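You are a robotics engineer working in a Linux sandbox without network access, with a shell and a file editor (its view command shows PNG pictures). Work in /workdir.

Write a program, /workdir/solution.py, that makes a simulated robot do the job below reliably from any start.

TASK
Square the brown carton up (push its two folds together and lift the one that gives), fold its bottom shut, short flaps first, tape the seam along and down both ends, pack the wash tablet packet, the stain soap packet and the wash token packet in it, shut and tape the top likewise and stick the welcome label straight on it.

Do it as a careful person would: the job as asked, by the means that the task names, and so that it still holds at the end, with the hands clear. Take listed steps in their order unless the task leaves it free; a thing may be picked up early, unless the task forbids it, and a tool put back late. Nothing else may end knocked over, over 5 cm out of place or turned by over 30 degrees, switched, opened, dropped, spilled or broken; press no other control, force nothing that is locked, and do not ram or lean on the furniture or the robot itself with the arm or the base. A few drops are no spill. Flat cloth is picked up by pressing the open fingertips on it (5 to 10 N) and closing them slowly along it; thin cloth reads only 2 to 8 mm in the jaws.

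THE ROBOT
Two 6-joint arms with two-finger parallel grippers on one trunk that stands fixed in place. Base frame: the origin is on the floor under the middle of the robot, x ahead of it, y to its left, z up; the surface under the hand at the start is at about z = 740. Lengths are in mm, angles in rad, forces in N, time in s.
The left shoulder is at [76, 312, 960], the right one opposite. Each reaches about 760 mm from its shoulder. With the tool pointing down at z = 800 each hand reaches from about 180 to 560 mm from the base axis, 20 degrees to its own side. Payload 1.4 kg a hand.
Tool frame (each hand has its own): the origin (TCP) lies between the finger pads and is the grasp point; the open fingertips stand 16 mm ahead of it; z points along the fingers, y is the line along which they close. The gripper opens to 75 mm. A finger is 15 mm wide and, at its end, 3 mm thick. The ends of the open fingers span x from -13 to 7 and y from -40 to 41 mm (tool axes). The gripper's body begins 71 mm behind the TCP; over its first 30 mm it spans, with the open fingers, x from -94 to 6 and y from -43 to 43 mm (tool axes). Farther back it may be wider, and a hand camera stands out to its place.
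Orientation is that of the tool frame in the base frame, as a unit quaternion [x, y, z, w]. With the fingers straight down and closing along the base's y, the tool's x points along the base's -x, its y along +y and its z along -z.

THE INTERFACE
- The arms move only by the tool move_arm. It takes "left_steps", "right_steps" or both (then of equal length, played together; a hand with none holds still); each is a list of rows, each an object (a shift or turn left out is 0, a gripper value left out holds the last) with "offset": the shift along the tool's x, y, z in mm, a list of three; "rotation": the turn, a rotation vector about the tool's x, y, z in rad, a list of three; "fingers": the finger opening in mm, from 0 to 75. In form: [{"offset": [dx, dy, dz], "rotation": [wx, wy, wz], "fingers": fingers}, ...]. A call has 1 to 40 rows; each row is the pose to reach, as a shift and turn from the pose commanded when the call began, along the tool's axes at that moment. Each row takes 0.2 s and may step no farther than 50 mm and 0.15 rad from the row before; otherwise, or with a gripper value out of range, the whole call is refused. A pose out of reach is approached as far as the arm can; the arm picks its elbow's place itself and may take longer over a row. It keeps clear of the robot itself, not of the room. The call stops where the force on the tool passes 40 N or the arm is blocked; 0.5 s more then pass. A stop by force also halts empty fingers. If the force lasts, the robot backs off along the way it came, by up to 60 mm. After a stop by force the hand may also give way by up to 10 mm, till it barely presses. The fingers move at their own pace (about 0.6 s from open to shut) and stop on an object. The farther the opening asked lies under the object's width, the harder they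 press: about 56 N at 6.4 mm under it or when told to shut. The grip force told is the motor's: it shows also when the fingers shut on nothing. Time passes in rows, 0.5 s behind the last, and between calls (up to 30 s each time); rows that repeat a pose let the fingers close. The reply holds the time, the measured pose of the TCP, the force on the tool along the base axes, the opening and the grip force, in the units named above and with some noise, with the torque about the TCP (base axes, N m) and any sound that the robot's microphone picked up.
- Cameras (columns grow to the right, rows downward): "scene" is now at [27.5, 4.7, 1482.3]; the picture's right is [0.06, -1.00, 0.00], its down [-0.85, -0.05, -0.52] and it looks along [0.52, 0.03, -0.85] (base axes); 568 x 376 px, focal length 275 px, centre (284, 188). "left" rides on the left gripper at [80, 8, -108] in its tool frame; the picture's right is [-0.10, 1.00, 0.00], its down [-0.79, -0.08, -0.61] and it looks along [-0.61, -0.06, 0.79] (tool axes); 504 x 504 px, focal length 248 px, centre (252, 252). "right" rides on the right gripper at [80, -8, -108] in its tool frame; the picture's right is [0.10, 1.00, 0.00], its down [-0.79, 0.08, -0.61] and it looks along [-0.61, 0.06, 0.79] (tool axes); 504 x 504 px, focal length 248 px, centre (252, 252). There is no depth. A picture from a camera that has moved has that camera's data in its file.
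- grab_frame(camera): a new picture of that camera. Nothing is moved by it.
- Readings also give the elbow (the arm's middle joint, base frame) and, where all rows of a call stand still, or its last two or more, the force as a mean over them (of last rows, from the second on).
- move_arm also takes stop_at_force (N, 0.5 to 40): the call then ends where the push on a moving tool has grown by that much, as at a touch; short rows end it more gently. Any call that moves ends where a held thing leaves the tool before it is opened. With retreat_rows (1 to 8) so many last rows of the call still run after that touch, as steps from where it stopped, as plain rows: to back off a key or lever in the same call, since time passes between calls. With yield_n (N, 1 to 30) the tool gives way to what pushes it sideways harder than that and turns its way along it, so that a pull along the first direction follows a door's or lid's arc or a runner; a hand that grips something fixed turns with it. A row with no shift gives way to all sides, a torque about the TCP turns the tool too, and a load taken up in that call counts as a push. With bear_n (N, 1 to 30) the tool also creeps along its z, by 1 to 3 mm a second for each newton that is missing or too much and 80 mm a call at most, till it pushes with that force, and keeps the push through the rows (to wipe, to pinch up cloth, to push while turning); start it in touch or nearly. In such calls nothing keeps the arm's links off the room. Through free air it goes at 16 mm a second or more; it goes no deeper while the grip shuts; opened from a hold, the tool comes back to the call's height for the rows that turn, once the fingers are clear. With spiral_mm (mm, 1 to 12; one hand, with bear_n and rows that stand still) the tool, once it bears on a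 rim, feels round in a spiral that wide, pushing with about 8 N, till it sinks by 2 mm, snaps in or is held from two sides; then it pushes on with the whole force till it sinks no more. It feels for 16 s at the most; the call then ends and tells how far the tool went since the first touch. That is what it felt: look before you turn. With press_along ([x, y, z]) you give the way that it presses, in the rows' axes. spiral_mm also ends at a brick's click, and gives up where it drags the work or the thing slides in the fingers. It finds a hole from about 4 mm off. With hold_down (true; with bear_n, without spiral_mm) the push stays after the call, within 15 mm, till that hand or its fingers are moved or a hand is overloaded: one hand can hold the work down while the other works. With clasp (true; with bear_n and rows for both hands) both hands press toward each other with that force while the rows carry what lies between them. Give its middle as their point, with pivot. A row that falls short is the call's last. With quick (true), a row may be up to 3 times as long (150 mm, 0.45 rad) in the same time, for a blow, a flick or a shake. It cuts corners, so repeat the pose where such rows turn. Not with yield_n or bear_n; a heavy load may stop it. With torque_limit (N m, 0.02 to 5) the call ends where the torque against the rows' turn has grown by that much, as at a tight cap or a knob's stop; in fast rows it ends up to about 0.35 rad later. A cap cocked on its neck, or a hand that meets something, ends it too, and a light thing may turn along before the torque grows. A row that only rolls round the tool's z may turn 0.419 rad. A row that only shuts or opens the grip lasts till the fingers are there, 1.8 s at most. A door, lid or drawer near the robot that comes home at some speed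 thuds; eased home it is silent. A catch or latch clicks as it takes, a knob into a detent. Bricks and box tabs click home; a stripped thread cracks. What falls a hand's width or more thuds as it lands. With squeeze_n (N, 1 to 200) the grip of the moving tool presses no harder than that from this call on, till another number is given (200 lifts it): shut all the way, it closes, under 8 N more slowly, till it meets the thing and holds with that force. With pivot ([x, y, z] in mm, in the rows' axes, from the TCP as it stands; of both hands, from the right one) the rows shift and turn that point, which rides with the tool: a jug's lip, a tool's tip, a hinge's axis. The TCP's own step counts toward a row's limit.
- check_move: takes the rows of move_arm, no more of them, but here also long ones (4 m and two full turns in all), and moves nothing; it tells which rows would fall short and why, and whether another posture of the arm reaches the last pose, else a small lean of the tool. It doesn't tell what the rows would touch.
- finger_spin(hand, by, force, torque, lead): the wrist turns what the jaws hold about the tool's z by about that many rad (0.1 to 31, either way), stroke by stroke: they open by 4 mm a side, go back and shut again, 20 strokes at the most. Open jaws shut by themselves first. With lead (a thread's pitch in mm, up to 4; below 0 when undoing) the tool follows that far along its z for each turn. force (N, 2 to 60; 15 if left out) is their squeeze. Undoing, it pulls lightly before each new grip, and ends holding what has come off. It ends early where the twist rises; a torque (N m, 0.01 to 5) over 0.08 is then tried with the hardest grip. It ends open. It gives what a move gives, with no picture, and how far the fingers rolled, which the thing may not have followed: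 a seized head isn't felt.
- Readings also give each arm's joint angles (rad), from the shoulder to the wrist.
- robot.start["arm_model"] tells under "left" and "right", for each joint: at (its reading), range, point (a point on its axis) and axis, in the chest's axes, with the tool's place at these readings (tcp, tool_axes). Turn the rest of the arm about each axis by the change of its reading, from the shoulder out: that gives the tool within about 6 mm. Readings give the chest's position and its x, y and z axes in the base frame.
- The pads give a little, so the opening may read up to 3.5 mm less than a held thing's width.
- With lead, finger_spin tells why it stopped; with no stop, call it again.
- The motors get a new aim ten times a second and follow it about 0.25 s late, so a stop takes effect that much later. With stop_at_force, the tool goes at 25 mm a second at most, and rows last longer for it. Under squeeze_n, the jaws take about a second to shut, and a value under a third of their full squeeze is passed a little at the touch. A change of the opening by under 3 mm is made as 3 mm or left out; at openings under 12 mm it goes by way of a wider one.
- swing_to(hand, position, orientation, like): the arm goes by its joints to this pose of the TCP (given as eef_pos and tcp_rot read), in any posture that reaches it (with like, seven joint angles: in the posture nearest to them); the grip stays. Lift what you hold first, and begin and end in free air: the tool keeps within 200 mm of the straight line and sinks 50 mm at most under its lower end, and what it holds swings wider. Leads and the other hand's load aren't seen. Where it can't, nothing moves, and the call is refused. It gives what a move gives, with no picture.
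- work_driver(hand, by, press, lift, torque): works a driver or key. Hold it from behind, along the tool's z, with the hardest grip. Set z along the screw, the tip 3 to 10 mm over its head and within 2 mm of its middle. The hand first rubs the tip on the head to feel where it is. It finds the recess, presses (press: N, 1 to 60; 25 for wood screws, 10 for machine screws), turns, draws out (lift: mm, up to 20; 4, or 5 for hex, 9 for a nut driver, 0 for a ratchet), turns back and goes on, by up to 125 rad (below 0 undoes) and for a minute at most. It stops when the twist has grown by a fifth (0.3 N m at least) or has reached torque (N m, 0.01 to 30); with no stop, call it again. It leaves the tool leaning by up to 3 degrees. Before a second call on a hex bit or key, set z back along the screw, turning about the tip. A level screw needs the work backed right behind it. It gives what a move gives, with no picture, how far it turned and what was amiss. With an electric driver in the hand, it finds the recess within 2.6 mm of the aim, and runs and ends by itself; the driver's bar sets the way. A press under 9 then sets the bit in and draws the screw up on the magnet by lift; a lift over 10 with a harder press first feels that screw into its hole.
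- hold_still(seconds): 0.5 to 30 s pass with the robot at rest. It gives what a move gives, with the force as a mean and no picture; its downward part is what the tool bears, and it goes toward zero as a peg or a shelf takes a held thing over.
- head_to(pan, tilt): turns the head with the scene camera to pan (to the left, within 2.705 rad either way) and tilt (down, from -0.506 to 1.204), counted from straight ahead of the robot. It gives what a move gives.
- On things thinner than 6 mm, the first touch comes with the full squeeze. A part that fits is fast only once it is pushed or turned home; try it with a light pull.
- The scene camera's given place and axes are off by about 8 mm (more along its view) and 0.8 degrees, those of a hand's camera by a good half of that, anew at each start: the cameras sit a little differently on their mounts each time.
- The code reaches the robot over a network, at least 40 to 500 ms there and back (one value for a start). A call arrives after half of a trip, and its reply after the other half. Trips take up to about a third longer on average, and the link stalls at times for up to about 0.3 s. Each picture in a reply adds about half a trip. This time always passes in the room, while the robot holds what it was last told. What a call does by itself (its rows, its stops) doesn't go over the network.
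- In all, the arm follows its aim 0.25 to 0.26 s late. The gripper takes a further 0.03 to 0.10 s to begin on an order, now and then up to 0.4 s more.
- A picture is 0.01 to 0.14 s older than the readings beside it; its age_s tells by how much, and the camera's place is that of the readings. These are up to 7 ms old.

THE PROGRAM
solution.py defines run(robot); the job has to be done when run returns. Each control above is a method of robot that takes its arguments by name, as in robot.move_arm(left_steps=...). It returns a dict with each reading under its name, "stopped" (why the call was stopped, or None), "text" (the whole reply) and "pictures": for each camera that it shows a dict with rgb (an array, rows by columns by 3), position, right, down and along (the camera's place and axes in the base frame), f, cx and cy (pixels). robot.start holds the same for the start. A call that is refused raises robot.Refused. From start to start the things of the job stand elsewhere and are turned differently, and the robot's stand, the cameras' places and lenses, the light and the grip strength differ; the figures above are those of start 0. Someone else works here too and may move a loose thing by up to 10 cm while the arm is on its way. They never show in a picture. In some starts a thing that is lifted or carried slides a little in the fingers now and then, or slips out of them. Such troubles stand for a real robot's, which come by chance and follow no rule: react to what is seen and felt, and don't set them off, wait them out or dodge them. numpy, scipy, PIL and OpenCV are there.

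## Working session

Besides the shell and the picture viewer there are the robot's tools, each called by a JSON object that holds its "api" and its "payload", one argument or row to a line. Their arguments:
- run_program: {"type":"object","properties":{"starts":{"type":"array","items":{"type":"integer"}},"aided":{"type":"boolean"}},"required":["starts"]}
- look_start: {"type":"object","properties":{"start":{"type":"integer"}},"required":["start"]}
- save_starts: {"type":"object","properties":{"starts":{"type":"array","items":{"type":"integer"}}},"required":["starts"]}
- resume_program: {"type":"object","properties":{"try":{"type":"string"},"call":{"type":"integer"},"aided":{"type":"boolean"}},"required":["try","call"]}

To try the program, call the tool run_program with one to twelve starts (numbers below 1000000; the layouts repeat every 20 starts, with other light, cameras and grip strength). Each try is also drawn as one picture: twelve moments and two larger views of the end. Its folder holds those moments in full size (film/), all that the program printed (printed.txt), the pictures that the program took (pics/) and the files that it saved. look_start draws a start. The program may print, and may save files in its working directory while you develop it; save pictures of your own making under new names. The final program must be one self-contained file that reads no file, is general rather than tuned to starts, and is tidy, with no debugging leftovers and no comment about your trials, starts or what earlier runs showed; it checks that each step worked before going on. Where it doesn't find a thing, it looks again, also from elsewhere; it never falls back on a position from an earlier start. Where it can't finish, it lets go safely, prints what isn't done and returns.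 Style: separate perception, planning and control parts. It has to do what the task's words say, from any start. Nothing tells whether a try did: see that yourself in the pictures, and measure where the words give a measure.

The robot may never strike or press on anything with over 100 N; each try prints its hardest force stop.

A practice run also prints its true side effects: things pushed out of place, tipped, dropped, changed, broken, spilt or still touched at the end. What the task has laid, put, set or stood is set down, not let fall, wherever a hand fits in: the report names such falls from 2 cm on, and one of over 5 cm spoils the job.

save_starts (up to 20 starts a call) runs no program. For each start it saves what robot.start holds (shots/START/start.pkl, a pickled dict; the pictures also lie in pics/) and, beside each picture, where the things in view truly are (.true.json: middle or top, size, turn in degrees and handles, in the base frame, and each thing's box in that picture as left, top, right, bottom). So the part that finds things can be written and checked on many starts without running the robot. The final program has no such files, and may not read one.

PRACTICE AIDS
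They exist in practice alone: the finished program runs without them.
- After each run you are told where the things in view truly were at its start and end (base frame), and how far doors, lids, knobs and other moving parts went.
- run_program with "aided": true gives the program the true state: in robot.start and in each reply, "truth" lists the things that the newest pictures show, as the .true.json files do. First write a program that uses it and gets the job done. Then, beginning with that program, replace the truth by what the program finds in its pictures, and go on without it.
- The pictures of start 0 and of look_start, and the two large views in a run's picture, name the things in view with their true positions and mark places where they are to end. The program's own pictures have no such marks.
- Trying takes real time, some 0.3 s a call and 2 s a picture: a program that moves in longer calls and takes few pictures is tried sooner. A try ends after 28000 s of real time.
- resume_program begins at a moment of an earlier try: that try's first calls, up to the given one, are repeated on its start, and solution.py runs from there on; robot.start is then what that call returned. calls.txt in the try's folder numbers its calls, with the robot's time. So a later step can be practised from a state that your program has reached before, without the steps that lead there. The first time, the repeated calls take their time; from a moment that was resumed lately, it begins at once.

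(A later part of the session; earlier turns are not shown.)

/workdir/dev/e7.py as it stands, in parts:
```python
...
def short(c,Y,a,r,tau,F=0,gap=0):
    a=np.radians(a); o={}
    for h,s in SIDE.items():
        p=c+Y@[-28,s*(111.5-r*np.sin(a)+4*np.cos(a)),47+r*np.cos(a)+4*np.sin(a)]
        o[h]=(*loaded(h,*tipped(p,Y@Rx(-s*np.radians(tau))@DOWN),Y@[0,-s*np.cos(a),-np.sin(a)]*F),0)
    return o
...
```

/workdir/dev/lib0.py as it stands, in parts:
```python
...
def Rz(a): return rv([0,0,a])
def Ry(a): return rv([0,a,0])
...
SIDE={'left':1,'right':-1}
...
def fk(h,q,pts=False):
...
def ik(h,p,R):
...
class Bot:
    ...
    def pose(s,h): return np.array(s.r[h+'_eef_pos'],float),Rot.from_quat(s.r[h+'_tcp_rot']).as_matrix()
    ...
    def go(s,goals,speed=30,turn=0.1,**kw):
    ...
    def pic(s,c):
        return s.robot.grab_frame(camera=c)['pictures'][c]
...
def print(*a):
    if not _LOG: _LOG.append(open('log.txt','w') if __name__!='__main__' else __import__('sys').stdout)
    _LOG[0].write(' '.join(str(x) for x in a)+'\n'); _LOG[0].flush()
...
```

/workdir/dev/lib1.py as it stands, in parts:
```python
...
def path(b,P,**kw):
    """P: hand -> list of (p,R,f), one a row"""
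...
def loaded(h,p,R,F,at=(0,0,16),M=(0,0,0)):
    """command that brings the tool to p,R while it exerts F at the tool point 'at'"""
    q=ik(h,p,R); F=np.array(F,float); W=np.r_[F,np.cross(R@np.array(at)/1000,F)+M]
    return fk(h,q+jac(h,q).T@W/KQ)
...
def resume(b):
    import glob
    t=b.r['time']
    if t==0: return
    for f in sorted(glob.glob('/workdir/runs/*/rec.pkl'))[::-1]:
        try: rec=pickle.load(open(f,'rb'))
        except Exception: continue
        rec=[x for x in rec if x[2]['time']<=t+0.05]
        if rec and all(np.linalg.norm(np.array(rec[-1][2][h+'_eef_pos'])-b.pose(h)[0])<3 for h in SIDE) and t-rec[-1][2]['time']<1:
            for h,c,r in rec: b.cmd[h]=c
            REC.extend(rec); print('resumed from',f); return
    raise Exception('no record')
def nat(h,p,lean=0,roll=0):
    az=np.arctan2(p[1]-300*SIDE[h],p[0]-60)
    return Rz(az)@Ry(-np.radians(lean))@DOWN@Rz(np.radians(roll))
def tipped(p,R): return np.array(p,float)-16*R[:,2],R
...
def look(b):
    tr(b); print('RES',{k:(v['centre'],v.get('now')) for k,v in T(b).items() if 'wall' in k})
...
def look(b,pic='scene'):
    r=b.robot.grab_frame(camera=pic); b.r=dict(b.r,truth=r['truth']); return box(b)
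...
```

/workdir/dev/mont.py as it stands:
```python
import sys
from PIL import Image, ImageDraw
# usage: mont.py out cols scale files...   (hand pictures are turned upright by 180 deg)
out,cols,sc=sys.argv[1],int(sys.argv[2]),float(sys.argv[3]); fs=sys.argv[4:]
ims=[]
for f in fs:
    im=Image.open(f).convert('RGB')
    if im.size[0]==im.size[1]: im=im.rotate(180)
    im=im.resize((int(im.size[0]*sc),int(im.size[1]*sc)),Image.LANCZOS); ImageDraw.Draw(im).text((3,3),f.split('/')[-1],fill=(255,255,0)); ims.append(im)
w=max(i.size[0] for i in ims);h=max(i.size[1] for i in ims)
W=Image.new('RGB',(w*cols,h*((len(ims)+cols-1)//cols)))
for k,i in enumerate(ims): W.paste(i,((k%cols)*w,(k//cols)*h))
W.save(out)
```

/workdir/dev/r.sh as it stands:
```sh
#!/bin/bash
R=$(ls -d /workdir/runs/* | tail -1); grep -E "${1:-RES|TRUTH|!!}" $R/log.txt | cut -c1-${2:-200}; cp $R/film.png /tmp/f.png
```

View /workdir/runs/027_start8/film.png

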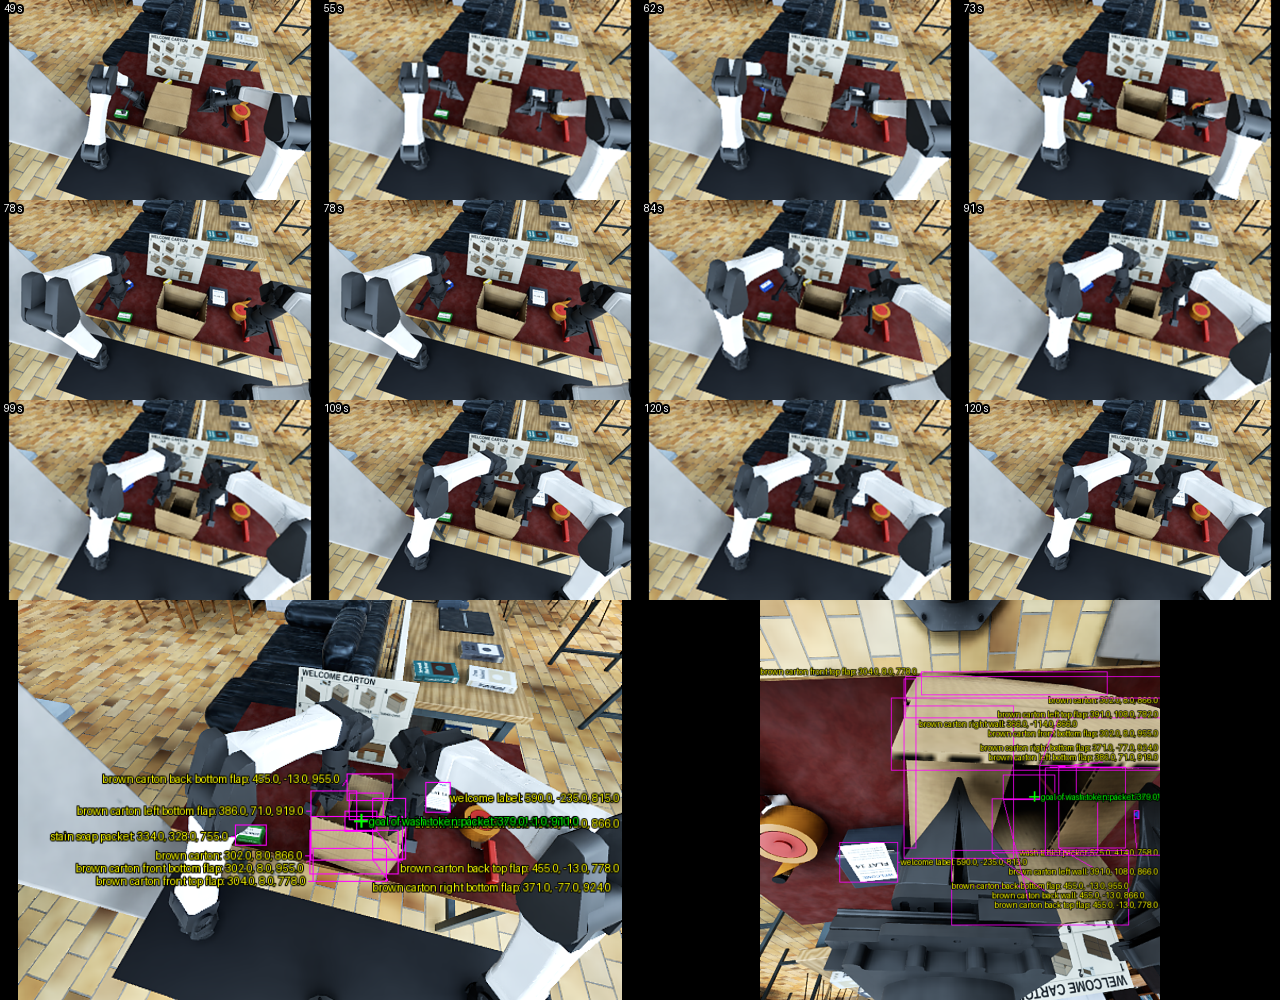

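```bash
cd /workdir/dev; cat > e8.py <<'E'
def longp(h,c,Y,side,y,a,r,F=0,lean=40,roll=0,off=5):
    a=np.radians(a)
    p=c+Y@[side*(76.5-r*np.sin(a)+off*np.cos(a)),y,50.7+r*np.cos(a)+off*np.sin(a)]
    R=nat(h,p,lean,roll)
    return (*loaded(h,*tipped(p,R),Y@[-side*np.cos(a),0,-np.sin(a)]*F),0)
def run(robot):
    b=Bot(robot); resume(b); c,R=look(b); yaw=np.arctan2(R[1,0],R[0,0])+np.pi/2; Y=Rz(yaw)
    up=lambda h,y,x:(*tipped(c+Y@[x,y,150],nat(h,c+Y@[x,y,150],45)),0)
    b.go({h:(b.cmd[h][0]+[0,SIDE[h]*60,45],b.cmd[h][1]@Ry(0),0) for h in SIDE})
    b.go({'left':up('left',90,60),'right':up('right',-120,-120)})
    b.go({'left':up('left',75,110),'right':up('right',-60,-120)})
    def arc(L,F=0):
        path(b,{'left':[longp('left',c,Y,1,70,a,58,F,40) for a in L],'right':[longp('right',c,Y,-1,-50,a,58,F,25) for a in L]}); look(b)
    b.go({'left':longp('left',c,Y,1,70,-30,65,0,42),'right':longp('right',c,Y,-1,-50,-30,65,0,25)})
    arc(range(-25,46,5),.5)
    arc(range(50,91,5),1.5)
    arc([90,90],5)
    arc([90,90],10)
    arc([100,110],10); b.pic('left')
    arc(range(90,25,-5))
if __name__=='__main__':
    c=np.array([378.5,-2.7,866.4]);Y=Rz(np.radians(-6.4)); np.set_printoptions(precision=2)
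    for a in(-30,0,45,90): print(a,ik('left',*longp('left',c,Y,1,70,a,58,0,40)[:2]),ik('right',*longp('right',c,Y,-1,-50,a,58,0,25)[:2]))
    for h,y,x in(('left',90,60),('left',75,110),('right',-120,-120),('right',-60,-120)): print(ik(h,*tipped(c+Y@[x,y,150],nat(h,c+Y@[x,y,150],45))))
E
cat lib0.py lib1.py e8.py > ../solution.py; python3 ../solution.py
```

```text
-30 [0.51 0.38 1.5  0.57 1.57 0.  ] [ 0.91 -0.04  1.88  0.86  1.57 -0.  ]
0 [0.54 0.27 1.6  0.57 1.57 0.  ] [0.84 0.02 1.78 0.9  1.57 0.  ]
45 [ 0.58  0.13  1.82  0.49  1.57 -0.  ] [ 0.74  0.12  1.73  0.86  1.57 -0.  ]
90 [ 0.6   0.1   2.02  0.33  1.57 -0.  ] [ 0.7   0.19  1.81  0.71  1.57 -0.  ]
[0.52 0.09 1.7  0.57 1.57 0.  ]
[0.5  0.29 1.45 0.61 1.57 0.  ]
[ 0.8  -0.61  2.21  0.75  1.57  0.  ]
[ 0.92 -0.41  2.11  0.65  1.57  0.  ]
```

{"api": "resume_program", "payload": {
  "try": "027_start8",
  "call": 69,
  "aided": true
}}

```text
start 8: the program crashed; ended at 120 s after 0 calls; force stops 0; side effects: none; picture: runs/028_start8/film.png
truly, at the start (base frame, mm): brown carton middle [476.0, 97.0, 742.0], turned -90.0 degrees; wash tablet packet middle [575.0, 414.0, 758.0], turned -31.0 degrees; brown carton inside top [431.0, 97.0, 818.0], turned -90.0 degrees; stain soap packet middle [348.0, 355.0, 755.0], turned 94.0 degrees; wash token packet middle [683.0, 122.0, 755.0], turned -36.0 degrees; welcome label middle [590.0, -235.0, 815.0], turned -90.0 degrees; brown carton back bottom flap middle [387.0, -53.0, 751.0], turned to 0.0 degrees (shut 90.0, open 0.0); brown carton left bottom flap middle [391.0, 132.0, 748.0], turned to 0.0 degrees (shut 90.0, open 0.0); brown carton left wall middle [476.0, 132.0, 748.0], turned to 2.0 degrees (shut 90.0, open 0.0); brown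 carton front bottom flap middle [387.0, 97.0, 742.0], turned to 0.0 degrees (shut 90.0, open 0.0); brown carton back wall middle [476.0, -53.0, 751.0], turned to 178.0 degrees (shut 90.0, open 0.0); brown carton left top flap middle [561.0, 132.0, 748.0], turned to 0.0 degrees (shut 90.0, open 0.0); brown carton front top flap middle [565.0, 97.0, 742.0], turned to 0.0 degrees (shut 90.0, open 0.0); brown carton back top flap middle [564.0, -53.0, 751.0], turned to 0.0 degrees (shut 90.0, open 0.0)
truly, at the end (base frame, mm): brown carton middle [302.0, 8.0, 866.0], turned -97.0 degrees; wash tablet packet middle [575.0, 414.0, 758.0], turned -31.0 degrees; brown carton inside top [379.0, -1.0, 911.0], turned -97.0 degrees; stain soap packet middle [334.0, 328.0, 755.0], turned 95.0 degrees; wash token packet middle [683.0, 122.0, 755.0], turned -36.0 degrees; welcome label middle [590.0, -235.0, 815.0], turned -90.0 degrees; brown carton left bottom flap middle [386.0, 71.0, 919.0], turned to 81.5 degrees (shut 90.0, open 0.0); brown carton right bottom flap middle [371.0, -77.0, 924.0], turned to 74.4 degrees (shut 90.0, open 0.0); brown carton left wall middle [391.0, 108.0, 866.0], turned to 88.6 degrees (shut 90.0, open 0.0); brown carton front bottom flap middle [302.0, 8.0, 955.0], turned to 0.1 degrees (shut 90.0, open 0.0); brown carton right wall middle [366.0, -114.0, 866.0], turned to 88.6 degrees (shut 90.0, open 0.0); brown carton back bottom flap middle [455.0, -13.0, 955.0], turned to 0.0 degrees (shut 90.0, open 0.0); brown carton back wall middle [455.0, -13.0, 866.0], turned to 91.4 degrees (shut 90.0, open 0.0); brown carton left top flap middle [391.0, 108.0, 782.0], turned to 0.0 degrees (shut 90.0, open 0.0); brown carton front top flap middle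 [304.0, 8.0, 778.0], turned to 2.0 degrees (shut 90.0, open 0.0); brown carton back top flap middle [455.0, -13.0, 778.0], turned to -0.1 degrees (shut 90.0, open 0.0)
truly, parts that move: brown carton back bottom flap turns from 90 (shut) to 0 (open) degrees: 0 at the start, 0 to 0 on the way, 0 at the end; brown carton left bottom flap turns from 90 (shut) to 0 (open) degrees: 0 at the start, 0 to 151.3 on the way, 81.5 at the end; brown carton left wall turns from 90 (shut) to 0 (open) degrees: 2 at the start, 2 to 94.3 on the way, 88.6 at the end; brown carton front bottom flap turns from 90 (shut) to 0 (open) degrees: 0 at the start, 0 to 0.1 on the way, 0.1 at the end; brown carton back wall turns from 90 (shut) to 0 (open) degrees: 178 at the start, 85.7 to 178 on the way, 91.4 at the end; brown carton left top flap turns from 90 (shut) to 0 (open) degrees: 0 at the start, 0 to 0 on the way, 0 at the end; brown carton front top flap turns from 90 (shut) to 0 (open) degrees: 0 at the start, 0 to 2.1 on the way, 2 at the end; brown carton back top flap turns from 90 (shut) to 0 (open) degrees: 0 at the start, -0.1 to 0 on the way, -0.1 at the end
Traceback (most recent call last):
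  File "solution.py", line 224, in run
    b=Bot(robot); resume(b); c,R=look(b); yaw=np.arctan2(R[1,0],R[0,0])+np.pi/2; Y=Rz(yaw)
                  ~~~~~~^^^
  File "solution.py", line 138, in resume
    raise Exception('no record')
Exception: no record
```

```bash
cd /workdir/dev; ./r.sh "." 150
```

```text
grep: /workdir/runs/028_start8/log.txt: No such file or directory
```

```bash
cd /workdir/dev; sed -i "s/t-rec\[-1\]\[2\]\['time'\]<1:/t-rec[-1][2]['time']<15:/" lib1.py; cat lib0.py lib1.py e8.py > ../solution.py; grep -n "<15" ../solution.py
```

```text
135:        if rec and all(np.linalg.norm(np.array(rec[-1][2][h+'_eef_pos'])-b.pose(h)[0])<3 for h in SIDE) and t-rec[-1][2]['time']<15:
```

{"api": "resume_program", "payload": {
  "try": "027_start8",
  "call": 69,
  "aided": true
}}

```text
start 8: the program crashed; ended at 140 s after 17 calls; force stops 0; side effects: wc carton back bottom is still touched; wc carton front bottom is still touched; picture: runs/029_start8/film.png
truly, at the start (base frame, mm): brown carton middle [476.0, 97.0, 742.0], turned -90.0 degrees; wash tablet packet middle [575.0, 414.0, 758.0], turned -31.0 degrees; brown carton inside top [431.0, 97.0, 818.0], turned -90.0 degrees; stain soap packet middle [348.0, 355.0, 755.0], turned 94.0 degrees; wash token packet middle [683.0, 122.0, 755.0], turned -36.0 degrees; welcome label middle [590.0, -235.0, 815.0], turned -90.0 degrees; brown carton back bottom flap middle [387.0, -53.0, 751.0], turned to 0.0 degrees (shut 90.0, open 0.0); brown carton left bottom flap middle [391.0, 132.0, 748.0], turned to 0.0 degrees (shut 90.0, open 0.0); brown carton left wall middle [476.0, 132.0, 748.0], turned to 2.0 degrees (shut 90.0, open 0.0); brown carton front bottom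 flap middle [387.0, 97.0, 742.0], turned to 0.0 degrees (shut 90.0, open 0.0); brown carton back wall middle [476.0, -53.0, 751.0], turned to 178.0 degrees (shut 90.0, open 0.0); brown carton left top flap middle [561.0, 132.0, 748.0], turned to 0.0 degrees (shut 90.0, open 0.0); brown carton front top flap middle [565.0, 97.0, 742.0], turned to 0.0 degrees (shut 90.0, open 0.0); brown carton back top flap middle [564.0, -53.0, 751.0], turned to 0.0 degrees (shut 90.0, open 0.0)
truly, at the end (base frame, mm): brown carton middle [348.0, -29.0, 866.0], turned -68.0 degrees; brown carton inside top [419.0, 0.0, 911.0], turned -68.0 degrees; stain soap packet middle [334.0, 328.0, 755.0], turned 95.0 degrees; wash token packet middle [683.0, 122.0, 755.0], turned -36.0 degrees; brown carton front bottom flap middle [349.0, -29.0, 955.0], turned to 1.6 degrees (shut 90.0, open 0.0); brown carton back bottom flap middle [492.0, 22.0, 955.0], turned to 0.6 degrees (shut 90.0, open 0.0); brown carton left bottom flap middle [391.0, 65.0, 919.0], turned to 81.3 degrees (shut 90.0, open 0.0); brown carton right bottom flap middle [449.0, -72.0, 924.0], turned to 74.3 degrees (shut 90.0, open 0.0); brown carton back wall middle [493.0, 23.0, 866.0], turned to 92.4 degrees (shut 90.0, open 0.0); brown carton left wall middle [379.0, 101.0, 866.0], turned to 87.6 degrees (shut 90.0, open 0.0); brown carton front top flap middle [347.0, -29.0, 778.0], turned to -1.3 degrees (shut 90.0, open 0.0); brown carton right wall middle [462.0, -107.0, 866.0], turned to 87.6 degrees (shut 90.0, open 0.0); brown carton right top flap middle [462.0, -107.0, 782.0], turned to -0.0 degrees (shut 90.0, open 0.0); brown carton back top flap middle [491.0, 22.0, 778.0], turned to 1.8 degrees (shut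 90.0, open 0.0); brown carton left top flap middle [379.0, 101.0, 782.0], turned to 0.0 degrees (shut 90.0, open 0.0); leaflet middle [834.0, 100.0, 873.0], turned -90.0 degrees
truly, parts that move: brown carton back bottom flap turns from 90 (shut) to 0 (open) degrees: 0 at the start, 0 to 8.2 on the way, 0.6 at the end; brown carton left bottom flap turns from 90 (shut) to 0 (open) degrees: 0 at the start, 0 to 81.7 on the way, 81.3 at the end; brown carton left wall turns from 90 (shut) to 0 (open) degrees: 2 at the start, 2 to 89.1 on the way, 87.6 at the end; brown carton front bottom flap turns from 90 (shut) to 0 (open) degrees: 0 at the start, 0 to 14.4 on the way, 1.6 at the end; brown carton back wall turns from 90 (shut) to 0 (open) degrees: 178 at the start, 90.8 to 178 on the way, 92.4 at the end; brown carton left top flap turns from 90 (shut) to 0 (open) degrees: 0 at the start, 0 to 0 on the way, 0 at the end; brown carton front top flap turns from 90 (shut) to 0 (open) degrees: 0 at the start, -2.8 to 2 on the way, -1.3 at the end; brown carton back top flap turns from 90 (shut) to 0 (open) degrees: 0 at the start, -0.1 to 5.4 on the way, 1.8 at the end
Traceback (most recent call last):
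  File "solution.py", line 237, in run
    arc(range(90,25,-5))
    ~~~^^^^^^^^^^^^^^^^^
  File "solution.py", line 230, in arc
    path(b,{'left':[longp('left',c,Y,1,70,a,58,F,40) for a in L],'right':[longp('right',c,Y,-1,-50,a,58,F,25) for a in L]}); look(b)
    ~~~~^^^^^^^^^^^^^^^^^^^^^^^^^^^^^^^^^^^^^^^^^^^^^^^^^^^^^^^^^^^^^^^^^^^^^^^^^^^^^^^^^^^^^^^^^^^^^^^^^^^^^^^^^^^^^^^^^^^
  File "solution.py", line 100, in path
    b.r=b.robot.move_arm(**a,**kw)
        ~~~~~~~~~~~~~~~~^^^^^^^^^^
Refused: row 1 steps farther than a row can; nothing moved
```

```bash
cd /workdir/dev; ./r.sh "." 150
```

```text
resumed from /workdir/runs/027_start8/rec.pkl
BOX [378.5  -2.7 866.4] yaw -96.4 X [-11. -99.   0.] Z [  -0.   -0. -100.] W 88.6 FT=2 LB=82 RB=74 res 0.8
  t 121.7 l [362 138 994] err [-1 -3 -3] F [ 0  0 -1] w 0.0 
  t 121.7 r [ 346 -138  994] err [-1  1 -4] F [3 1 0] w 0.0 
  t 124.9 l [ 439   86 1027] err [ 1  0 -1] F [ 2 -1  1] w 0.0 
  t 124.9 r [ 238 -117 1029] err [0 0 1] F [0 0 1] w 0.0 
  t 126.0 l [ 486   64 1029] err [-1  0  2] F [-4  2 -2] w 0.0 
  t 126.0 r [ 245  -60 1027] err [-1 -2 -1] F [ 0 -3 -2] w 0.0 
  t 127.5 l [489  59 987] err [0 0 4] F [-1  2  0] w 0.0 
  t 127.5 r [255 -45 985] err [-1  0  0] F [-2 -4 -3] w 0.0 
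  t 131.3 l [444  72 996] err [31  3 25] F [5 2 4] w 0.0 
  t 131.3 r [312 -58 986] err [-19  -4  10] F [-6 -2  6] w 0.0 
BOX [375.2  -2.5 866.4] yaw -79.1 X [ 19. -98.  -0.] Z [  -0.    0. -100.] W 89.1 BB=7 FB=13 LB=82 RB=75 res 0.8
  t 134.2 l [453  75 997] err [63  1 70] F [ 6  3 10] w 0.0 
  t 134.2 r [336 -54 967] err [-10   4  36] F [-9 -4 14] w 0.0 
BOX [402.6  -7.1 866.4] yaw -69.3 X [ 35. -94.   0.] Z [   0.   -0. -100.] W 89.1 BB=8 BT=5 FB=14 FT=-3 LB=82 RB=75 res 0.8
  t 135.8 l [453  75 996] err [75 -8 86] F [ 6  4 13] w 0.0 
  t 135.8 r [337 -54 967] err [-1 10 46] F [-8 -5 18] w 0.0 
BOX [402.9  -7.1 866.4] yaw -69.3 X [ 35. -94.   0.] Z [  -0.   -0. -100.] W 89.1 BB=8 BT=5 FB=14 FT=-3 LB=82 RB=76 res 0.8
  t 137.7 l [ 466   77 1010] err [108 -20 122] F [0 0 3] w 0.0 stopped in row 2 (left hand): the arm was blocked (hand on something outside); the comm
  t 137.7 r [335 -53 970] err [ 8 21 64] F [-2 -1  1] w 0.0 stopped in row 2 (left hand): the arm was blocked (hand on something outside); the command
BOX [414.6  -1.1 866.4] yaw -66.7 X [ 40. -92.   0.] Z [   0.   -0. -100.] W 87.8 BB=1 BT=2 FB=3 FT=-1 LB=81 RB=74 res 0.8
  t 139.2 l [ 479   72 1010] err [ 97 -19 128] F [0 0 1] w 0.0 
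  t 139.2 r [318 -54 943] err [15 22 58] F [2 2 3] w 0.0 
BOX [420.3  -3.1 866.4] yaw -68.1 X [ 37. -93.   0.] Z [   0.   -0. -100.] W 87.6 BT=2 FB=2 FT=-1 LB=81 RB=74 res 0.7
```

```bash
mkdir -p /workdir/src; cd /workdir/src; cat > a_geometry.py <<'E'
"""Make up a flat carton, pack three packets in it, tape it shut and label it.

The file has four parts: models (geometry, arms, things), perception, planning and control, and the job itself.
Lengths are in mm, forces in N; poses are 4 x 4 matrices in the base frame unless said otherwise.
"""
import itertools

import cv2
import numpy as np
from scipy import ndimage, optimize
from scipy.spatial.transform import Rotation

# ======================================================================================================================
# Models: geometry
# ======================================================================================================================

EX, EY, EZ = np.eye(3)
DEG = np.pi / 180


class Trouble(Exception):
    """A step could not be done."""


def unit(v):
    v = np.asarray(v, float)
    return v / np.linalg.norm(v, axis=-1, keepdims=True)


def wrap(angle, period=2 * np.pi):
    return (angle + period / 2) % period - period / 2


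def shift(x, y=None, z=None):
    """Pose that only shifts; takes one vector (or an array of them) or three numbers."""
    p = np.asarray(x, float) if y is None else np.stack(np.broadcast_arrays(x, y, z), -1)
    T = np.tile(np.eye(4), p.shape[:-1] + (1, 1))
    T[..., :3, 3] = p
    return T


def turn(axis, angle):
    """Pose that only turns, about an axis through the origin; the angle may be an array."""
    v = np.asarray(axis, float) * np.asarray(angle, float)[..., None]
    T = np.tile(np.eye(4), v.shape[:-1] + (1, 1))
    T[..., :3, :3] = Rotation.from_rotvec(v.reshape(-1, 3)).as_matrix().reshape(v.shape + (3,))
    return T


def frame(origin, z, x):
    """Pose with its z along z and its x as near to x as it can be."""
    z = unit(z)
    x = unit(x - z * np.sum(x * z, -1, keepdims=True))
    origin, x, z = np.broadcast_arrays(np.asarray(origin, float), x, z)
    T = shift(origin)
    T[..., :3, :3] = np.stack([x, np.cross(z, x), z], -1)
    return T


def flat_pose(x, y, z, yaw):
    return shift(x, y, z) @ turn(EZ, yaw)


def inv(T):
    return np.linalg.inv(T)


def place(T):
    return T[..., :3, 3]


def yaw_of(T):
    return np.arctan2(T[..., 1, 0], T[..., 0, 0])


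def moved_to(T, p):
    return shift(np.asarray(p, float) - place(T)) @ T


def carry(T, points):
    """Points given in the frame T, in the frame that T is given in."""
    points = np.asarray(points, float)
    if points.ndim == 1:
        return T[..., :3, :3] @ points + place(T)
    return points @ np.swapaxes(T[..., :3, :3], -1, -2) + T[..., None, :3, 3]


def rotvec(T):
    R = T[..., :3, :3]
    return Rotation.from_matrix(R.reshape(-1, 3, 3)).as_rotvec().reshape(R.shape[:-1])


def blend(A, B, u):
    """The poses at the fractions u of the straight way from A to B."""
    u = np.asarray(u, float)
    T = A @ turn(rotvec(inv(A) @ B), u)
    return moved_to(T, place(A) + u[..., None] * (place(B) - place(A)))


def gap_between(A, B):
    """Distance and angle between two poses."""
    return np.linalg.norm(place(A) - place(B), axis=-1), np.linalg.norm(rotvec(inv(A) @ B), axis=-1)


class Block:
    """A box-shaped solid with its middle at a pose."""

    def __init__(self, pose, size, name=""):
        self.pose, self.half, self.name = pose, np.asarray(size, float) / 2, name

    def carried(self, T):
        return Block(T @ self.pose, 2 * self.half, self.name)

    def grown(self, by):
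        return Block(self.pose, 2 * (self.half + by), self.name)

    def distance(self, points):
        d = np.abs((points - place(self.pose)) @ self.pose[:3, :3]) - self.half
        return np.linalg.norm(np.maximum(d, 0), axis=-1) + np.minimum(d.max(-1), 0)

    def corners(self):
        return carry(self.pose, np.array(list(itertools.product((-1, 1), repeat=3))) * self.half)

    def balls(self, spacing=25):
        """Rows of x, y, z, radius that sample the surface."""
        lines = [np.linspace(-h, h, int(2 * h / spacing) + 2) for h in self.half]
        p = np.stack(np.meshgrid(*lines), -1).reshape(-1, 3)
        p = p[(np.abs(p) > self.half - 1e-6).any(1)]
        return np.c_[carry(self.pose, p), np.zeros(len(p))]


def carry_balls(T, balls):
    p = carry(T, balls[:, :3])
    return np.concatenate([p, np.broadcast_to(balls[:, 3:], p.shape[:-1] + (1,))], -1)


E
cat > b_arm.py <<'E'
# ======================================================================================================================
# Models: the arms
# ======================================================================================================================

HANDS = ("left", "right")
SIDE = {"left": 1, "right": -1}
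OTHER = {"left": "right", "right": "left"}
DOWN = turn(EY, np.pi)
TIP = shift(0, 0, 16)                       # the fingertips in the tool frame
WRIST = np.array([-44, 0, -166.3])          # where the last two axes meet, in the tool frame
CAMERA_AT = {"left": np.array([80, 8, -108.0]), "right": np.array([80, -8, -108.0])}
UPPER_ARM, FOREARM, FOREARM_BEND, WRIST_LINK = 264.0, np.hypot(245, 60), np.arctan2(60, 245), 74.0
JOINT_LOW = np.array([-2.583, -1.536, 0.035, -1.536, 0.035, -2.059])
JOINT_HIGH = np.array([3.019, 2.059, 3.054, 1.536, 3.107, 2.059])
JOINT_STIFFNESS = np.array([80, 80, 80, 10, 10, 10]) * 1000.0      # N mm / rad


def arm_base(hand):
    return np.array([60, 300 * SIDE[hand], 960.0])


def link_poses(hand, q):
    """Frames at the six joints and at the TCP."""
    s, q = SIDE[hand], np.moveaxis(np.asarray(q, float), -1, 0)
    steps = [shift(arm_base(hand)) @ turn(EZ, -s * q[0]), shift(20, 0, 0) @ turn(EY, q[1]),
             shift(0, 0, UPPER_ARM) @ turn(EY, q[2] - np.pi / 2), shift(245, 0, 60) @ turn(EY, q[3] - np.pi / 2),
             shift(0, 0, -WRIST_LINK) @ turn(EX, s * (q[4] - np.pi / 2)), turn(EZ, s * q[5]), DOWN @ shift(-WRIST)]
    return list(itertools.accumulate(steps, np.matmul))


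def tool_pose(hand, q):
    return link_poses(hand, q)[-1]


def joints_for(hand, T):
    """Joint angles for tool poses; NaN where the arm is too short."""
    w = carry(T, WRIST) - arm_base(hand)
    azimuth = np.arctan2(w[..., 1], w[..., 0])
    R = turn(EZ, -azimuth) @ T @ DOWN
    sway = np.arcsin(np.clip(-R[..., 1, 2], -1, 1))
    pitch, roll = np.arctan2(R[..., 0, 2], R[..., 2, 2]), np.arctan2(R[..., 1, 0], R[..., 1, 1])
    out = np.hypot(w[..., 0], w[..., 1]) - 20 + WRIST_LINK * np.sin(pitch)
    up = w[..., 2] + WRIST_LINK * np.cos(pitch)
    c = (out ** 2 + up ** 2 - UPPER_ARM ** 2 - FOREARM ** 2) / (2 * UPPER_ARM * FOREARM)
    bend = np.arccos(np.where(np.abs(c) <= 1, c, np.nan))
    shoulder = np.arctan2(out, up) - np.arctan2(FOREARM * np.sin(bend), UPPER_ARM + FOREARM * np.cos(bend))
    elbow, s = bend + FOREARM_BEND, SIDE[hand]
    return np.stack([-s * azimuth, shoulder, elbow, wrap(pitch + np.pi - shoulder - elbow),
                     s * sway + np.pi / 2, s * roll], -1)


def joint_margin(q):
    """How far (rad) a posture is from the joints' stops and from the stretched elbow; negative if beyond."""
    m = np.minimum((q - JOINT_LOW).min(-1), (JOINT_HIGH - q).min(-1))
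    return np.nan_to_num(np.minimum(m, (q[..., 2] - FOREARM_BEND - 0.25) / 2), nan=-3)


def reach_margin(hand, T):
    return joint_margin(joints_for(hand, T))


def joint_axes(hand, q):
    """For each joint, its axis and a point on it."""
    s, links = SIDE[hand], link_poses(hand, q)
    axes = [-s * EZ, EY, EY, EY, s * EX, s * EZ]
    return (np.stack([L[..., :3, :3] @ a for L, a in zip(links, axes)], -2),
            np.stack([place(L) for L in links[:6]], -2))


def pressing(hand, T, force, at=place(TIP)):
    """The command under which the soft arm rests at T while its tool point `at` exerts the force."""
    q = joints_for(hand, T)
    if np.isnan(q).any():
        raise Trouble("the work is out of the %s hand's reach" % hand)
    axes, points = joint_axes(hand, q)
    torque = np.sum(axes * np.cross(carry(T, at)[..., None, :] - points, np.asarray(force, float)[..., None, :]), -1)
    return tool_pose(hand, q + torque / JOINT_STIFFNESS)


def finger_balls(opening):
    """Points on the two wedge-shaped fingers, in the tool frame."""
    level, back, thick = [-45, -42, -32, -27, -20, -5, 16], [-98, -98, -68, -58, -45, -28, -7], [36, 34, 28, 25, 20, 10, 3]
    rows = []
    for z in (16, 8, 0, -8, -17, -26, -34, -42):
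        x0, t = np.interp(z, level, back), np.interp(z, level, thick)
        for x in np.linspace(x0, 7, int((7 - x0) / 20) + 2):
            rows += [(x, s * (opening / 2 + y), z, 0) for s in (-1, 1) for y in ((0, t) if opening > 8 else (t,))]
    return np.array(rows)


def hand_balls(hand, opening=0):
    """The whole hand (fingers, rack, motor, camera) as rows of x, y, z, radius in the tool frame."""
    half = 31 + 0.375 * opening
    rack = [(x, y, -58, 16) for x in np.linspace(-82, -9, 4) for y in np.linspace(-half, half, 5)]
    body = [(x, y, -86, 16) for x in (-78, -44, -10) for y in (-26, 0, 26)]
    motor = [(-44, 0, z, 31) for z in np.linspace(-100, -170, 4)]
    camera = [(x, 8 * SIDE[hand], z, r) for x, z, r in ((84, -120, 22), (56, -112, 14), (32, -104, 14), (10, -100, 14))]
    return np.r_[finger_balls(opening), rack + body + motor + camera]


def arm_balls(hand, q, tool_balls):
    """Hand, wrist and forearm in a posture, as balls in the base frame."""
    links = link_poses(hand, q)
    forearm = np.array([(x, 0, 60 * min(1, x / 70), 36) for x in (0, 60, 120, 180, 245)])
    wrist = np.array([(0, 0, 0, 42), (35, 0, -40, 34), (50, 0, -74, 33), (78, 0, -74, 33)], float)
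    return np.concatenate([carry_balls(links[6], tool_balls), carry_balls(links[3], wrist),
                           carry_balls(links[2], forearm)], -2)


E
cat > /tmp/t.py <<'E'
import sys; sys.path.insert(0,'/workdir/dev')
exec(open('/workdir/src/a_geometry.py').read()+open('/workdir/src/b_arm.py').read())
import lib0
rng=np.random.default_rng(0)
for h in HANDS:
    q=np.array([.3,.2,1.5,.4,1.2,.5])+rng.normal(size=(4,6))*.3
    T=tool_pose(h,q); p,R=lib0.fk(h,q[0]); print(np.abs(place(T[0])-p).max(),np.abs(T[0,:3,:3]-R).max(),np.abs(joints_for(h,T)-q).max())
    print(arm_balls(h,q,hand_balls(h)).shape, place(pressing(h,T,[0,0,-5.])-T).round(1))
E
python3 /tmp/t.py; grep -n "j5 motor" -r /workdir/dev | head; ls /workdir/runs/027_start8/film | head -20
```

```text
0.0 1.1102230246251565e-16 1.4432899320127035e-15
(4, 112, 4) [[ -9.5   9.1 -32.4]
 [ -3.6   5.7 -52.1]
 [  8.7   2.9 -49.4]
 [ -3.8  10.1 -22.5]]
0.0 1.1102230246251565e-16 1.7763568394002505e-15
(4, 112, 4) [[  1.8   0.2 -51.5]
 [-12.9  -3.7 -39.2]
 [ -2.8  -7.7 -22.7]
 [-17.2 -17.  -41.1]]
00_49s.png
01_55s.png
02_62s.png
03_73s.png
04_78s.png
05_78s.png
06_84s.png
07_91s.png
08_99s.png
09_109s.png
10_120s.png
11_120s.png
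```

```bash
cd /workdir/runs; ls 013_start15/pics | head -40; python3 -c "
import pickle,json,glob
f=sorted(glob.glob('/workdir/shots/15/pics/*.true.json')); print(f)
for x in json.load(open(f[-1])): 
    if 'tape' in x['name'] or 'feed' in x['name'] or 'label' in x['name']: print(x)
"; python3 /workdir/dev/mont.py /tmp/a.png 2 1 $(ls 013_start15/pics/*_right.png | head -2) $(ls 013_start15/pics/*_left.png | tail -2)
```

```text
000_left.json
000_left.png
000_right.json
000_right.png
000_scene.json
000_scene.png
002_right.json
002_right.png
006_right.json
006_right.png
018_right.json
018_right.png
023_left.json
023_left.png
024_right.json
024_right.png
025_scene.json
025_scene.png
027_right.json
027_right.png
029_right.json
029_right.png
031_right.json
031_right.png
034_right.json
034_right.png
036_right.json
036_right.png
037_left.json
037_left.png
039_left.json
039_left.png
041_left.json
041_left.png
044_left.json
044_left.png
045_scene.json
045_scene.png
['/workdir/shots/15/pics/000_left.true.json', '/workdir/shots/15/pics/000_right.true.json', '/workdir/shots/15/pics/000_scene.true.json']Traceback (most recent call last):
  File "<string>", line 5, in <module>
    if 'tape' in x['name'] or 'feed' in x['name'] or 'label' in x['name']: print(x)
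                 ~^^^^^^^^
TypeError: string indices must be integers, not 'str'
```

View /tmp/a.png

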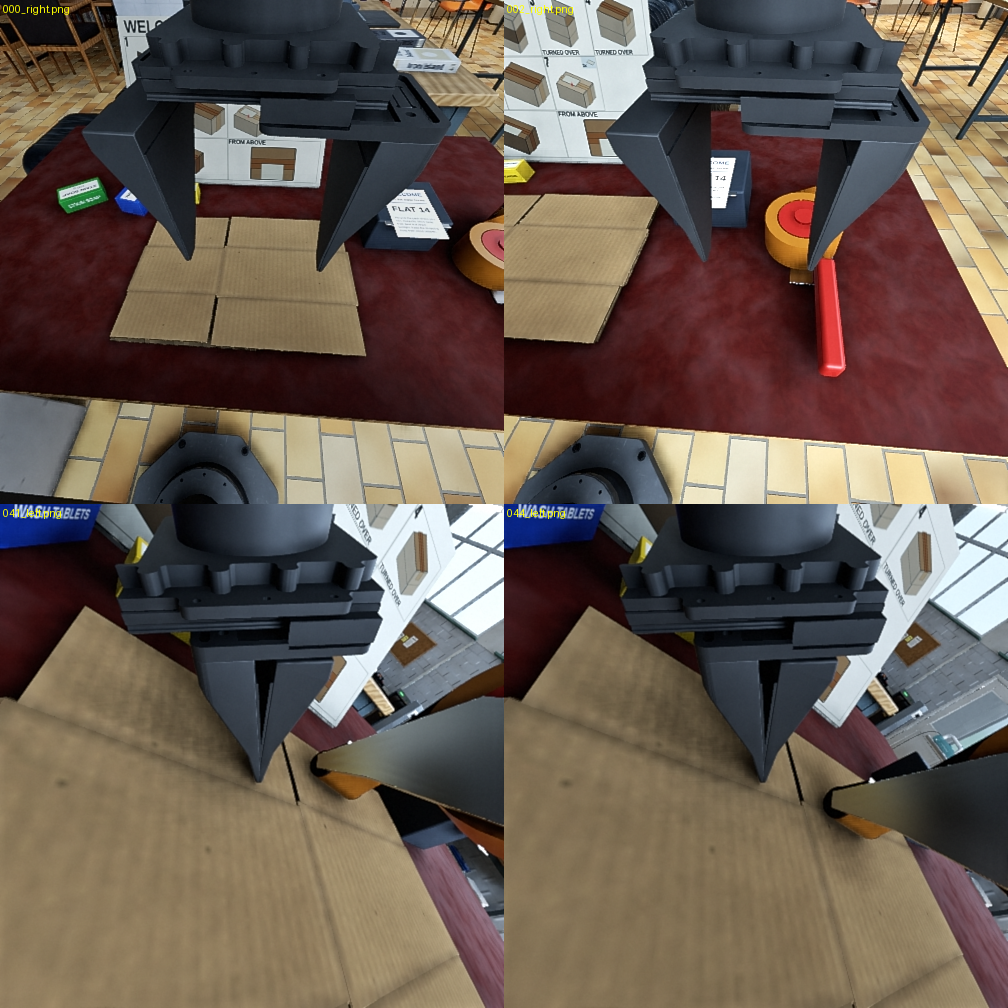

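```bash
cd /workdir/src; cat > /tmp/t.py <<'E'
exec(open('/workdir/src/a_geometry.py').read()+open('/workdir/src/b_arm.py').read())
np.set_printoptions(precision=2,suppress=True,linewidth=200)
ROL=np.array([135,-48,0.])
def gun(s,z,phi):
    # lane frame: +x travel, z up; origin top centre
    phi=np.asarray(phi)*DEG
    x=np.stack([-np.cos(phi),0*phi,-np.sin(phi)],-1); y=np.stack([-np.sin(phi),0*phi,np.cos(phi)],-1)
    return frame(np.stack([s,0*s,z],-1),np.cross(x,y),x)@shift(-ROL)
keys=np.array([(-127,-50,95),(-127,0,95),(-100,14,70),(0,14,45),(100,14,25),(127,0,-5),(127,-50,-5),(127,-50,15)],float)
G=gun(*keys.T)
hb=hand_balls('right',22)
mount=Block(shift(0,0,880),[300,900,40]); table=Block(shift(700,0,720),[1000,2000,40])
bases=[Block(shift(60,y,940),[130,130,140]) for y in(-300,300)]
gb=np.array([(x,-18,0,16) for x in(-150,-110,-70,-30)]+[(25,10,0,55)],float)
res=[]
for top in (919,845):
  for name,face,rev in(('nat',1,1),('rev',1,-1),('flipnat',-1,1),('fliprev',-1,-1)):
    out=[]
    for beta in(-30,-15,0,15,30,45,60):
      for gx in(-47,):
        b=beta*DEG; TG=frame([gx,-18,-8*face],np.array([np.sin(b),0,-face*np.cos(b)]),-EX*rev)
        P=np.array(list(itertools.product(range(330,521,30),range(-200,201,40),range(0,360,10))),float)
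        L=flat_pose(P[:,0],P[:,1],top,P[:,2]*DEG)
        T=L[:,None]@(G@TG)[None]
        q=joints_for('right',T); m=joint_margin(q).min(1)
        jump=np.nan_to_num(np.abs(np.diff(q,axis=1)).max((1,2)),nan=9)
        for i in np.where((m>-.05)&(jump<1.5))[0]:
            B=np.concatenate([carry_balls(T[i],hb),carry_balls(L[i]@G,gb)],1)
            cl=min((o.distance(B[...,:3])-B[...,3]).min() for o in[mount,table]+bases)
            out.append((min(m[i],cl/100),m[i],cl,beta,*P[i]))
    out.sort(reverse=True); print(top,name,len(out)); print(np.array(out[:5]))
E
python3 /tmp/t.py
```

```text
919 nat 0
[]
919 rev 1000
[[   0.4     0.4    80.78    0.    510.   -160.    100.  ]
 [   0.4     0.4    80.78    0.    480.   -200.     90.  ]
 [   0.4     0.4    80.78    0.    450.   -200.     90.  ]
 [   0.4     0.4    77.86    0.    480.   -160.    100.  ]
 [   0.4     0.4    55.44    0.    510.    -80.    110.  ]]
919 flipnat 0
[]
919 fliprev 996
[[  0.41   0.41  82.33 -15.   510.    80.   310.  ]
 [  0.41   0.41  79.27 -15.   420.   160.   320.  ]
 [  0.41   0.41  82.33 -15.   510.   120.   310.  ]
 [  0.41   0.41  82.33 -15.   480.   120.   310.  ]
 [  0.41   0.41  53.19 -15.   420.   200.   320.  ]]
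845 nat 0
[]
845 rev 596
[[   0.12    0.16   12.1   -30.    510.    200.    140.  ]
 [   0.07    0.07   12.1   -30.    510.    160.    140.  ]
 [   0.07    0.07    8.33  -15.    510.     40.    120.  ]
 [   0.07    0.39    6.78    0.    510.   -160.    100.  ]
 [   0.07    0.37    6.78    0.    510.    -40.    120.  ]]
845 flipnat 0
[]
845 fliprev 590
[[  0.1    0.17  10.26 -30.   510.   200.   310.  ]
 [  0.1    0.16  10.26 -30.   480.   200.   310.  ]
 [  0.09   0.09  10.26 -30.   510.   160.   310.  ]
 [  0.08   0.08  10.26 -30.   450.   200.   310.  ]
 [  0.08   0.35   8.33 -15.   480.   160.   310.  ]]
```

```bash
cd /workdir/src; cat > /tmp/t.py <<'E'
exec(open('/workdir/src/a_geometry.py').read()+open('/workdir/src/b_arm.py').read())
np.set_printoptions(precision=2,suppress=True,linewidth=200)
ROL=np.array([135,-48,0.])
def gun(s,z,phi):
    phi=np.asarray(phi)*DEG
    x=np.stack([-np.cos(phi),0*phi,-np.sin(phi)],-1); y=np.stack([-np.sin(phi),0*phi,np.cos(phi)],-1)
    return frame(np.stack([s,0*s,z],-1),np.cross(x,y),x)@shift(-ROL)
keys=np.array([(-127,-50,95),(-127,0,95),(-100,14,70),(0,14,45),(100,14,25),(127,0,-5),(127,-50,-5),(127,-50,15)],float)
G=gun(*keys.T)
mount=Block(shift(0,0,880),[300,900,40])
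bases=[Block(shift(60,y,940),[130,130,140]) for y in(-300,300)]
gb=np.array([(x,-18,0,16) for x in(-150,-110,-70,-30)]+[(25,10,0,55)],float)
for hand,psis in(('right',(84,100,115,130)),('left',(30,45,60,75,90))):
 hb=hand_balls(hand,22)
 for top in (919,845):
  for c in((380,0),(420,0),(460,0),(400,-60),(400,60)):
    s=''
    for psi in psis:
      best=[]
      for beta in(-30,-15,0,15,30):
        b=beta*DEG; TG=frame([-47,-18,-8],np.array([np.sin(b),0,-np.cos(b)]),EX)
        L=flat_pose(*c,top,psi*DEG); T=L@G@TG; q=joints_for(hand,T)
        B=np.concatenate([carry_balls(T,hb),carry_balls(L@G,gb)],1)
        cl=min((o.distance(B[...,:3])-B[...,3]).min() for o in[mount]+bases)
        m=joint_margin(q).min(); best.append((min(m,cl/100),m,cl,beta))
      s+=' | %d: m%5.2f cl%4.0f b%3d'%(psi,*max(best)[1:])
    print(hand[0],top,c,s)
E
python3 /tmp/t.py
```

```text
r 919 (380, 0)  | 84: m-3.00 cl 102 b 30 | 100: m 0.14 cl -20 b-15 | 115: m-0.48 cl -45 b-30 | 130: m-0.40 cl -47 b-30
r 919 (420, 0)  | 84: m-3.00 cl 136 b 30 | 100: m 0.07 cl  20 b-15 | 115: m-0.39 cl -19 b-30 | 130: m-0.31 cl -45 b-30
r 919 (460, 0)  | 84: m-3.00 cl 172 b 30 | 100: m-0.42 cl  74 b-30 | 115: m 0.20 cl  -4 b-15 | 130: m-0.22 cl -14 b-30
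r 919 (400, -60)  | 84: m-0.05 cl  68 b-15 | 100: m 0.17 cl   0 b-15 | 115: m 0.22 cl -47 b 15 | 130: m 0.07 cl -46 b 30
r 919 (400, 60)  | 84: m-3.00 cl 122 b 30 | 100: m-3.00 cl  31 b 30 | 115: m-0.38 cl -39 b-30 | 130: m-0.29 cl -47 b-30
r 845 (380, 0)  | 84: m-3.00 cl  74 b 30 | 100: m-0.46 cl -20 b-15 | 115: m-0.32 cl -43 b-15 | 130: m 0.32 cl -42 b 15
r 845 (420, 0)  | 84: m-3.00 cl 108 b  0 | 100: m-0.89 cl  34 b-30 | 115: m-0.22 cl -37 b-15 | 130: m 0.34 cl -42 b 15
r 845 (460, 0)  | 84: m-3.00 cl 143 b 30 | 100: m-0.73 cl  74 b-30 | 115: m-0.12 cl  -4 b-15 | 130: m 0.15 cl -38 b 30
r 845 (400, -60)  | 84: m-1.34 cl  46 b-30 | 100: m 0.08 cl  -2 b  0 | 115: m 0.22 cl -39 b 15 | 130: m 0.00 cl -38 b 30
r 845 (400, 60)  | 84: m-3.00 cl  93 b  0 | 100: m-3.00 cl  32 b 30 | 115: m-0.21 cl -42 b-15 | 130: m-0.10 cl -46 b-15
l 919 (380, 0)  | 30: m 0.34 cl  41 b  0 | 45: m 0.33 cl  63 b 15 | 60: m 0.07 cl  83 b 15 | 75: m-0.22 cl 118 b 30 | 90: m-0.79 cl  54 b 15
l 919 (420, 0)  | 30: m 0.15 cl  70 b-15 | 45: m 0.40 cl  80 b  0 | 60: m 0.23 cl 130 b 30 | 75: m-0.13 cl 121 b 15 | 90: m-0.64 cl  78 b-30
l 919 (460, 0)  | 30: m 0.14 cl 105 b-15 | 45: m 0.36 cl 114 b  0 | 60: m 0.35 cl 131 b 15 | 75: m-0.00 cl 152 b 15 | 90: m-0.45 cl 118 b-30
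l 919 (400, -60)  | 30: m 0.24 cl  55 b  0 | 45: m 0.36 cl  66 b  0 | 60: m 0.11 cl  92 b 15 | 75: m-0.26 cl  99 b 15 | 90: m-0.76 cl  58 b-30
l 919 (400, 60)  | 30: m 0.22 cl  55 b  0 | 45: m 0.40 cl  66 b  0 | 60: m 0.19 cl  92 b 15 | 75: m-0.12 cl 107 b 15 | 90: m-0.52 cl  74 b 15
l 845 (380, 0)  | 30: m 0.25 cl   7 b  0 | 45: m 0.20 cl  17 b  0 | 60: m-0.03 cl  46 b 30 | 75: m-0.36 cl  60 b 30 | 90: m-0.95 cl  54 b 15
l 845 (420, 0)  | 30: m-0.26 cl  47 b-15 | 45: m 0.36 cl  57 b  0 | 60: m 0.14 cl  70 b 30 | 75: m-0.21 cl  91 b 30 | 90: m-0.76 cl  94 b 15
l 845 (460, 0)  | 30: m-0.21 cl  74 b-15 | 45: m 0.28 cl  97 b  0 | 60: m 0.25 cl  98 b 15 | 75: m-0.06 cl 126 b 30 | 90: m-0.58 cl 134 b 15
l 845 (400, -60)  | 30: m 0.12 cl  27 b  0 | 45: m 0.36 cl  29 b 15 | 60: m 0.06 cl  57 b 30 | 75: m-0.43 cl  65 b 15 | 90: m-1.00 cl  51 b-15
l 845 (400, 60)  | 30: m 0.10 cl  27 b  0 | 45: m 0.32 cl  37 b  0 | 60: m 0.08 cl  41 b 15 | 75: m-0.24 cl  75 b 30 | 90: m-0.60 cl  90 b 30
```

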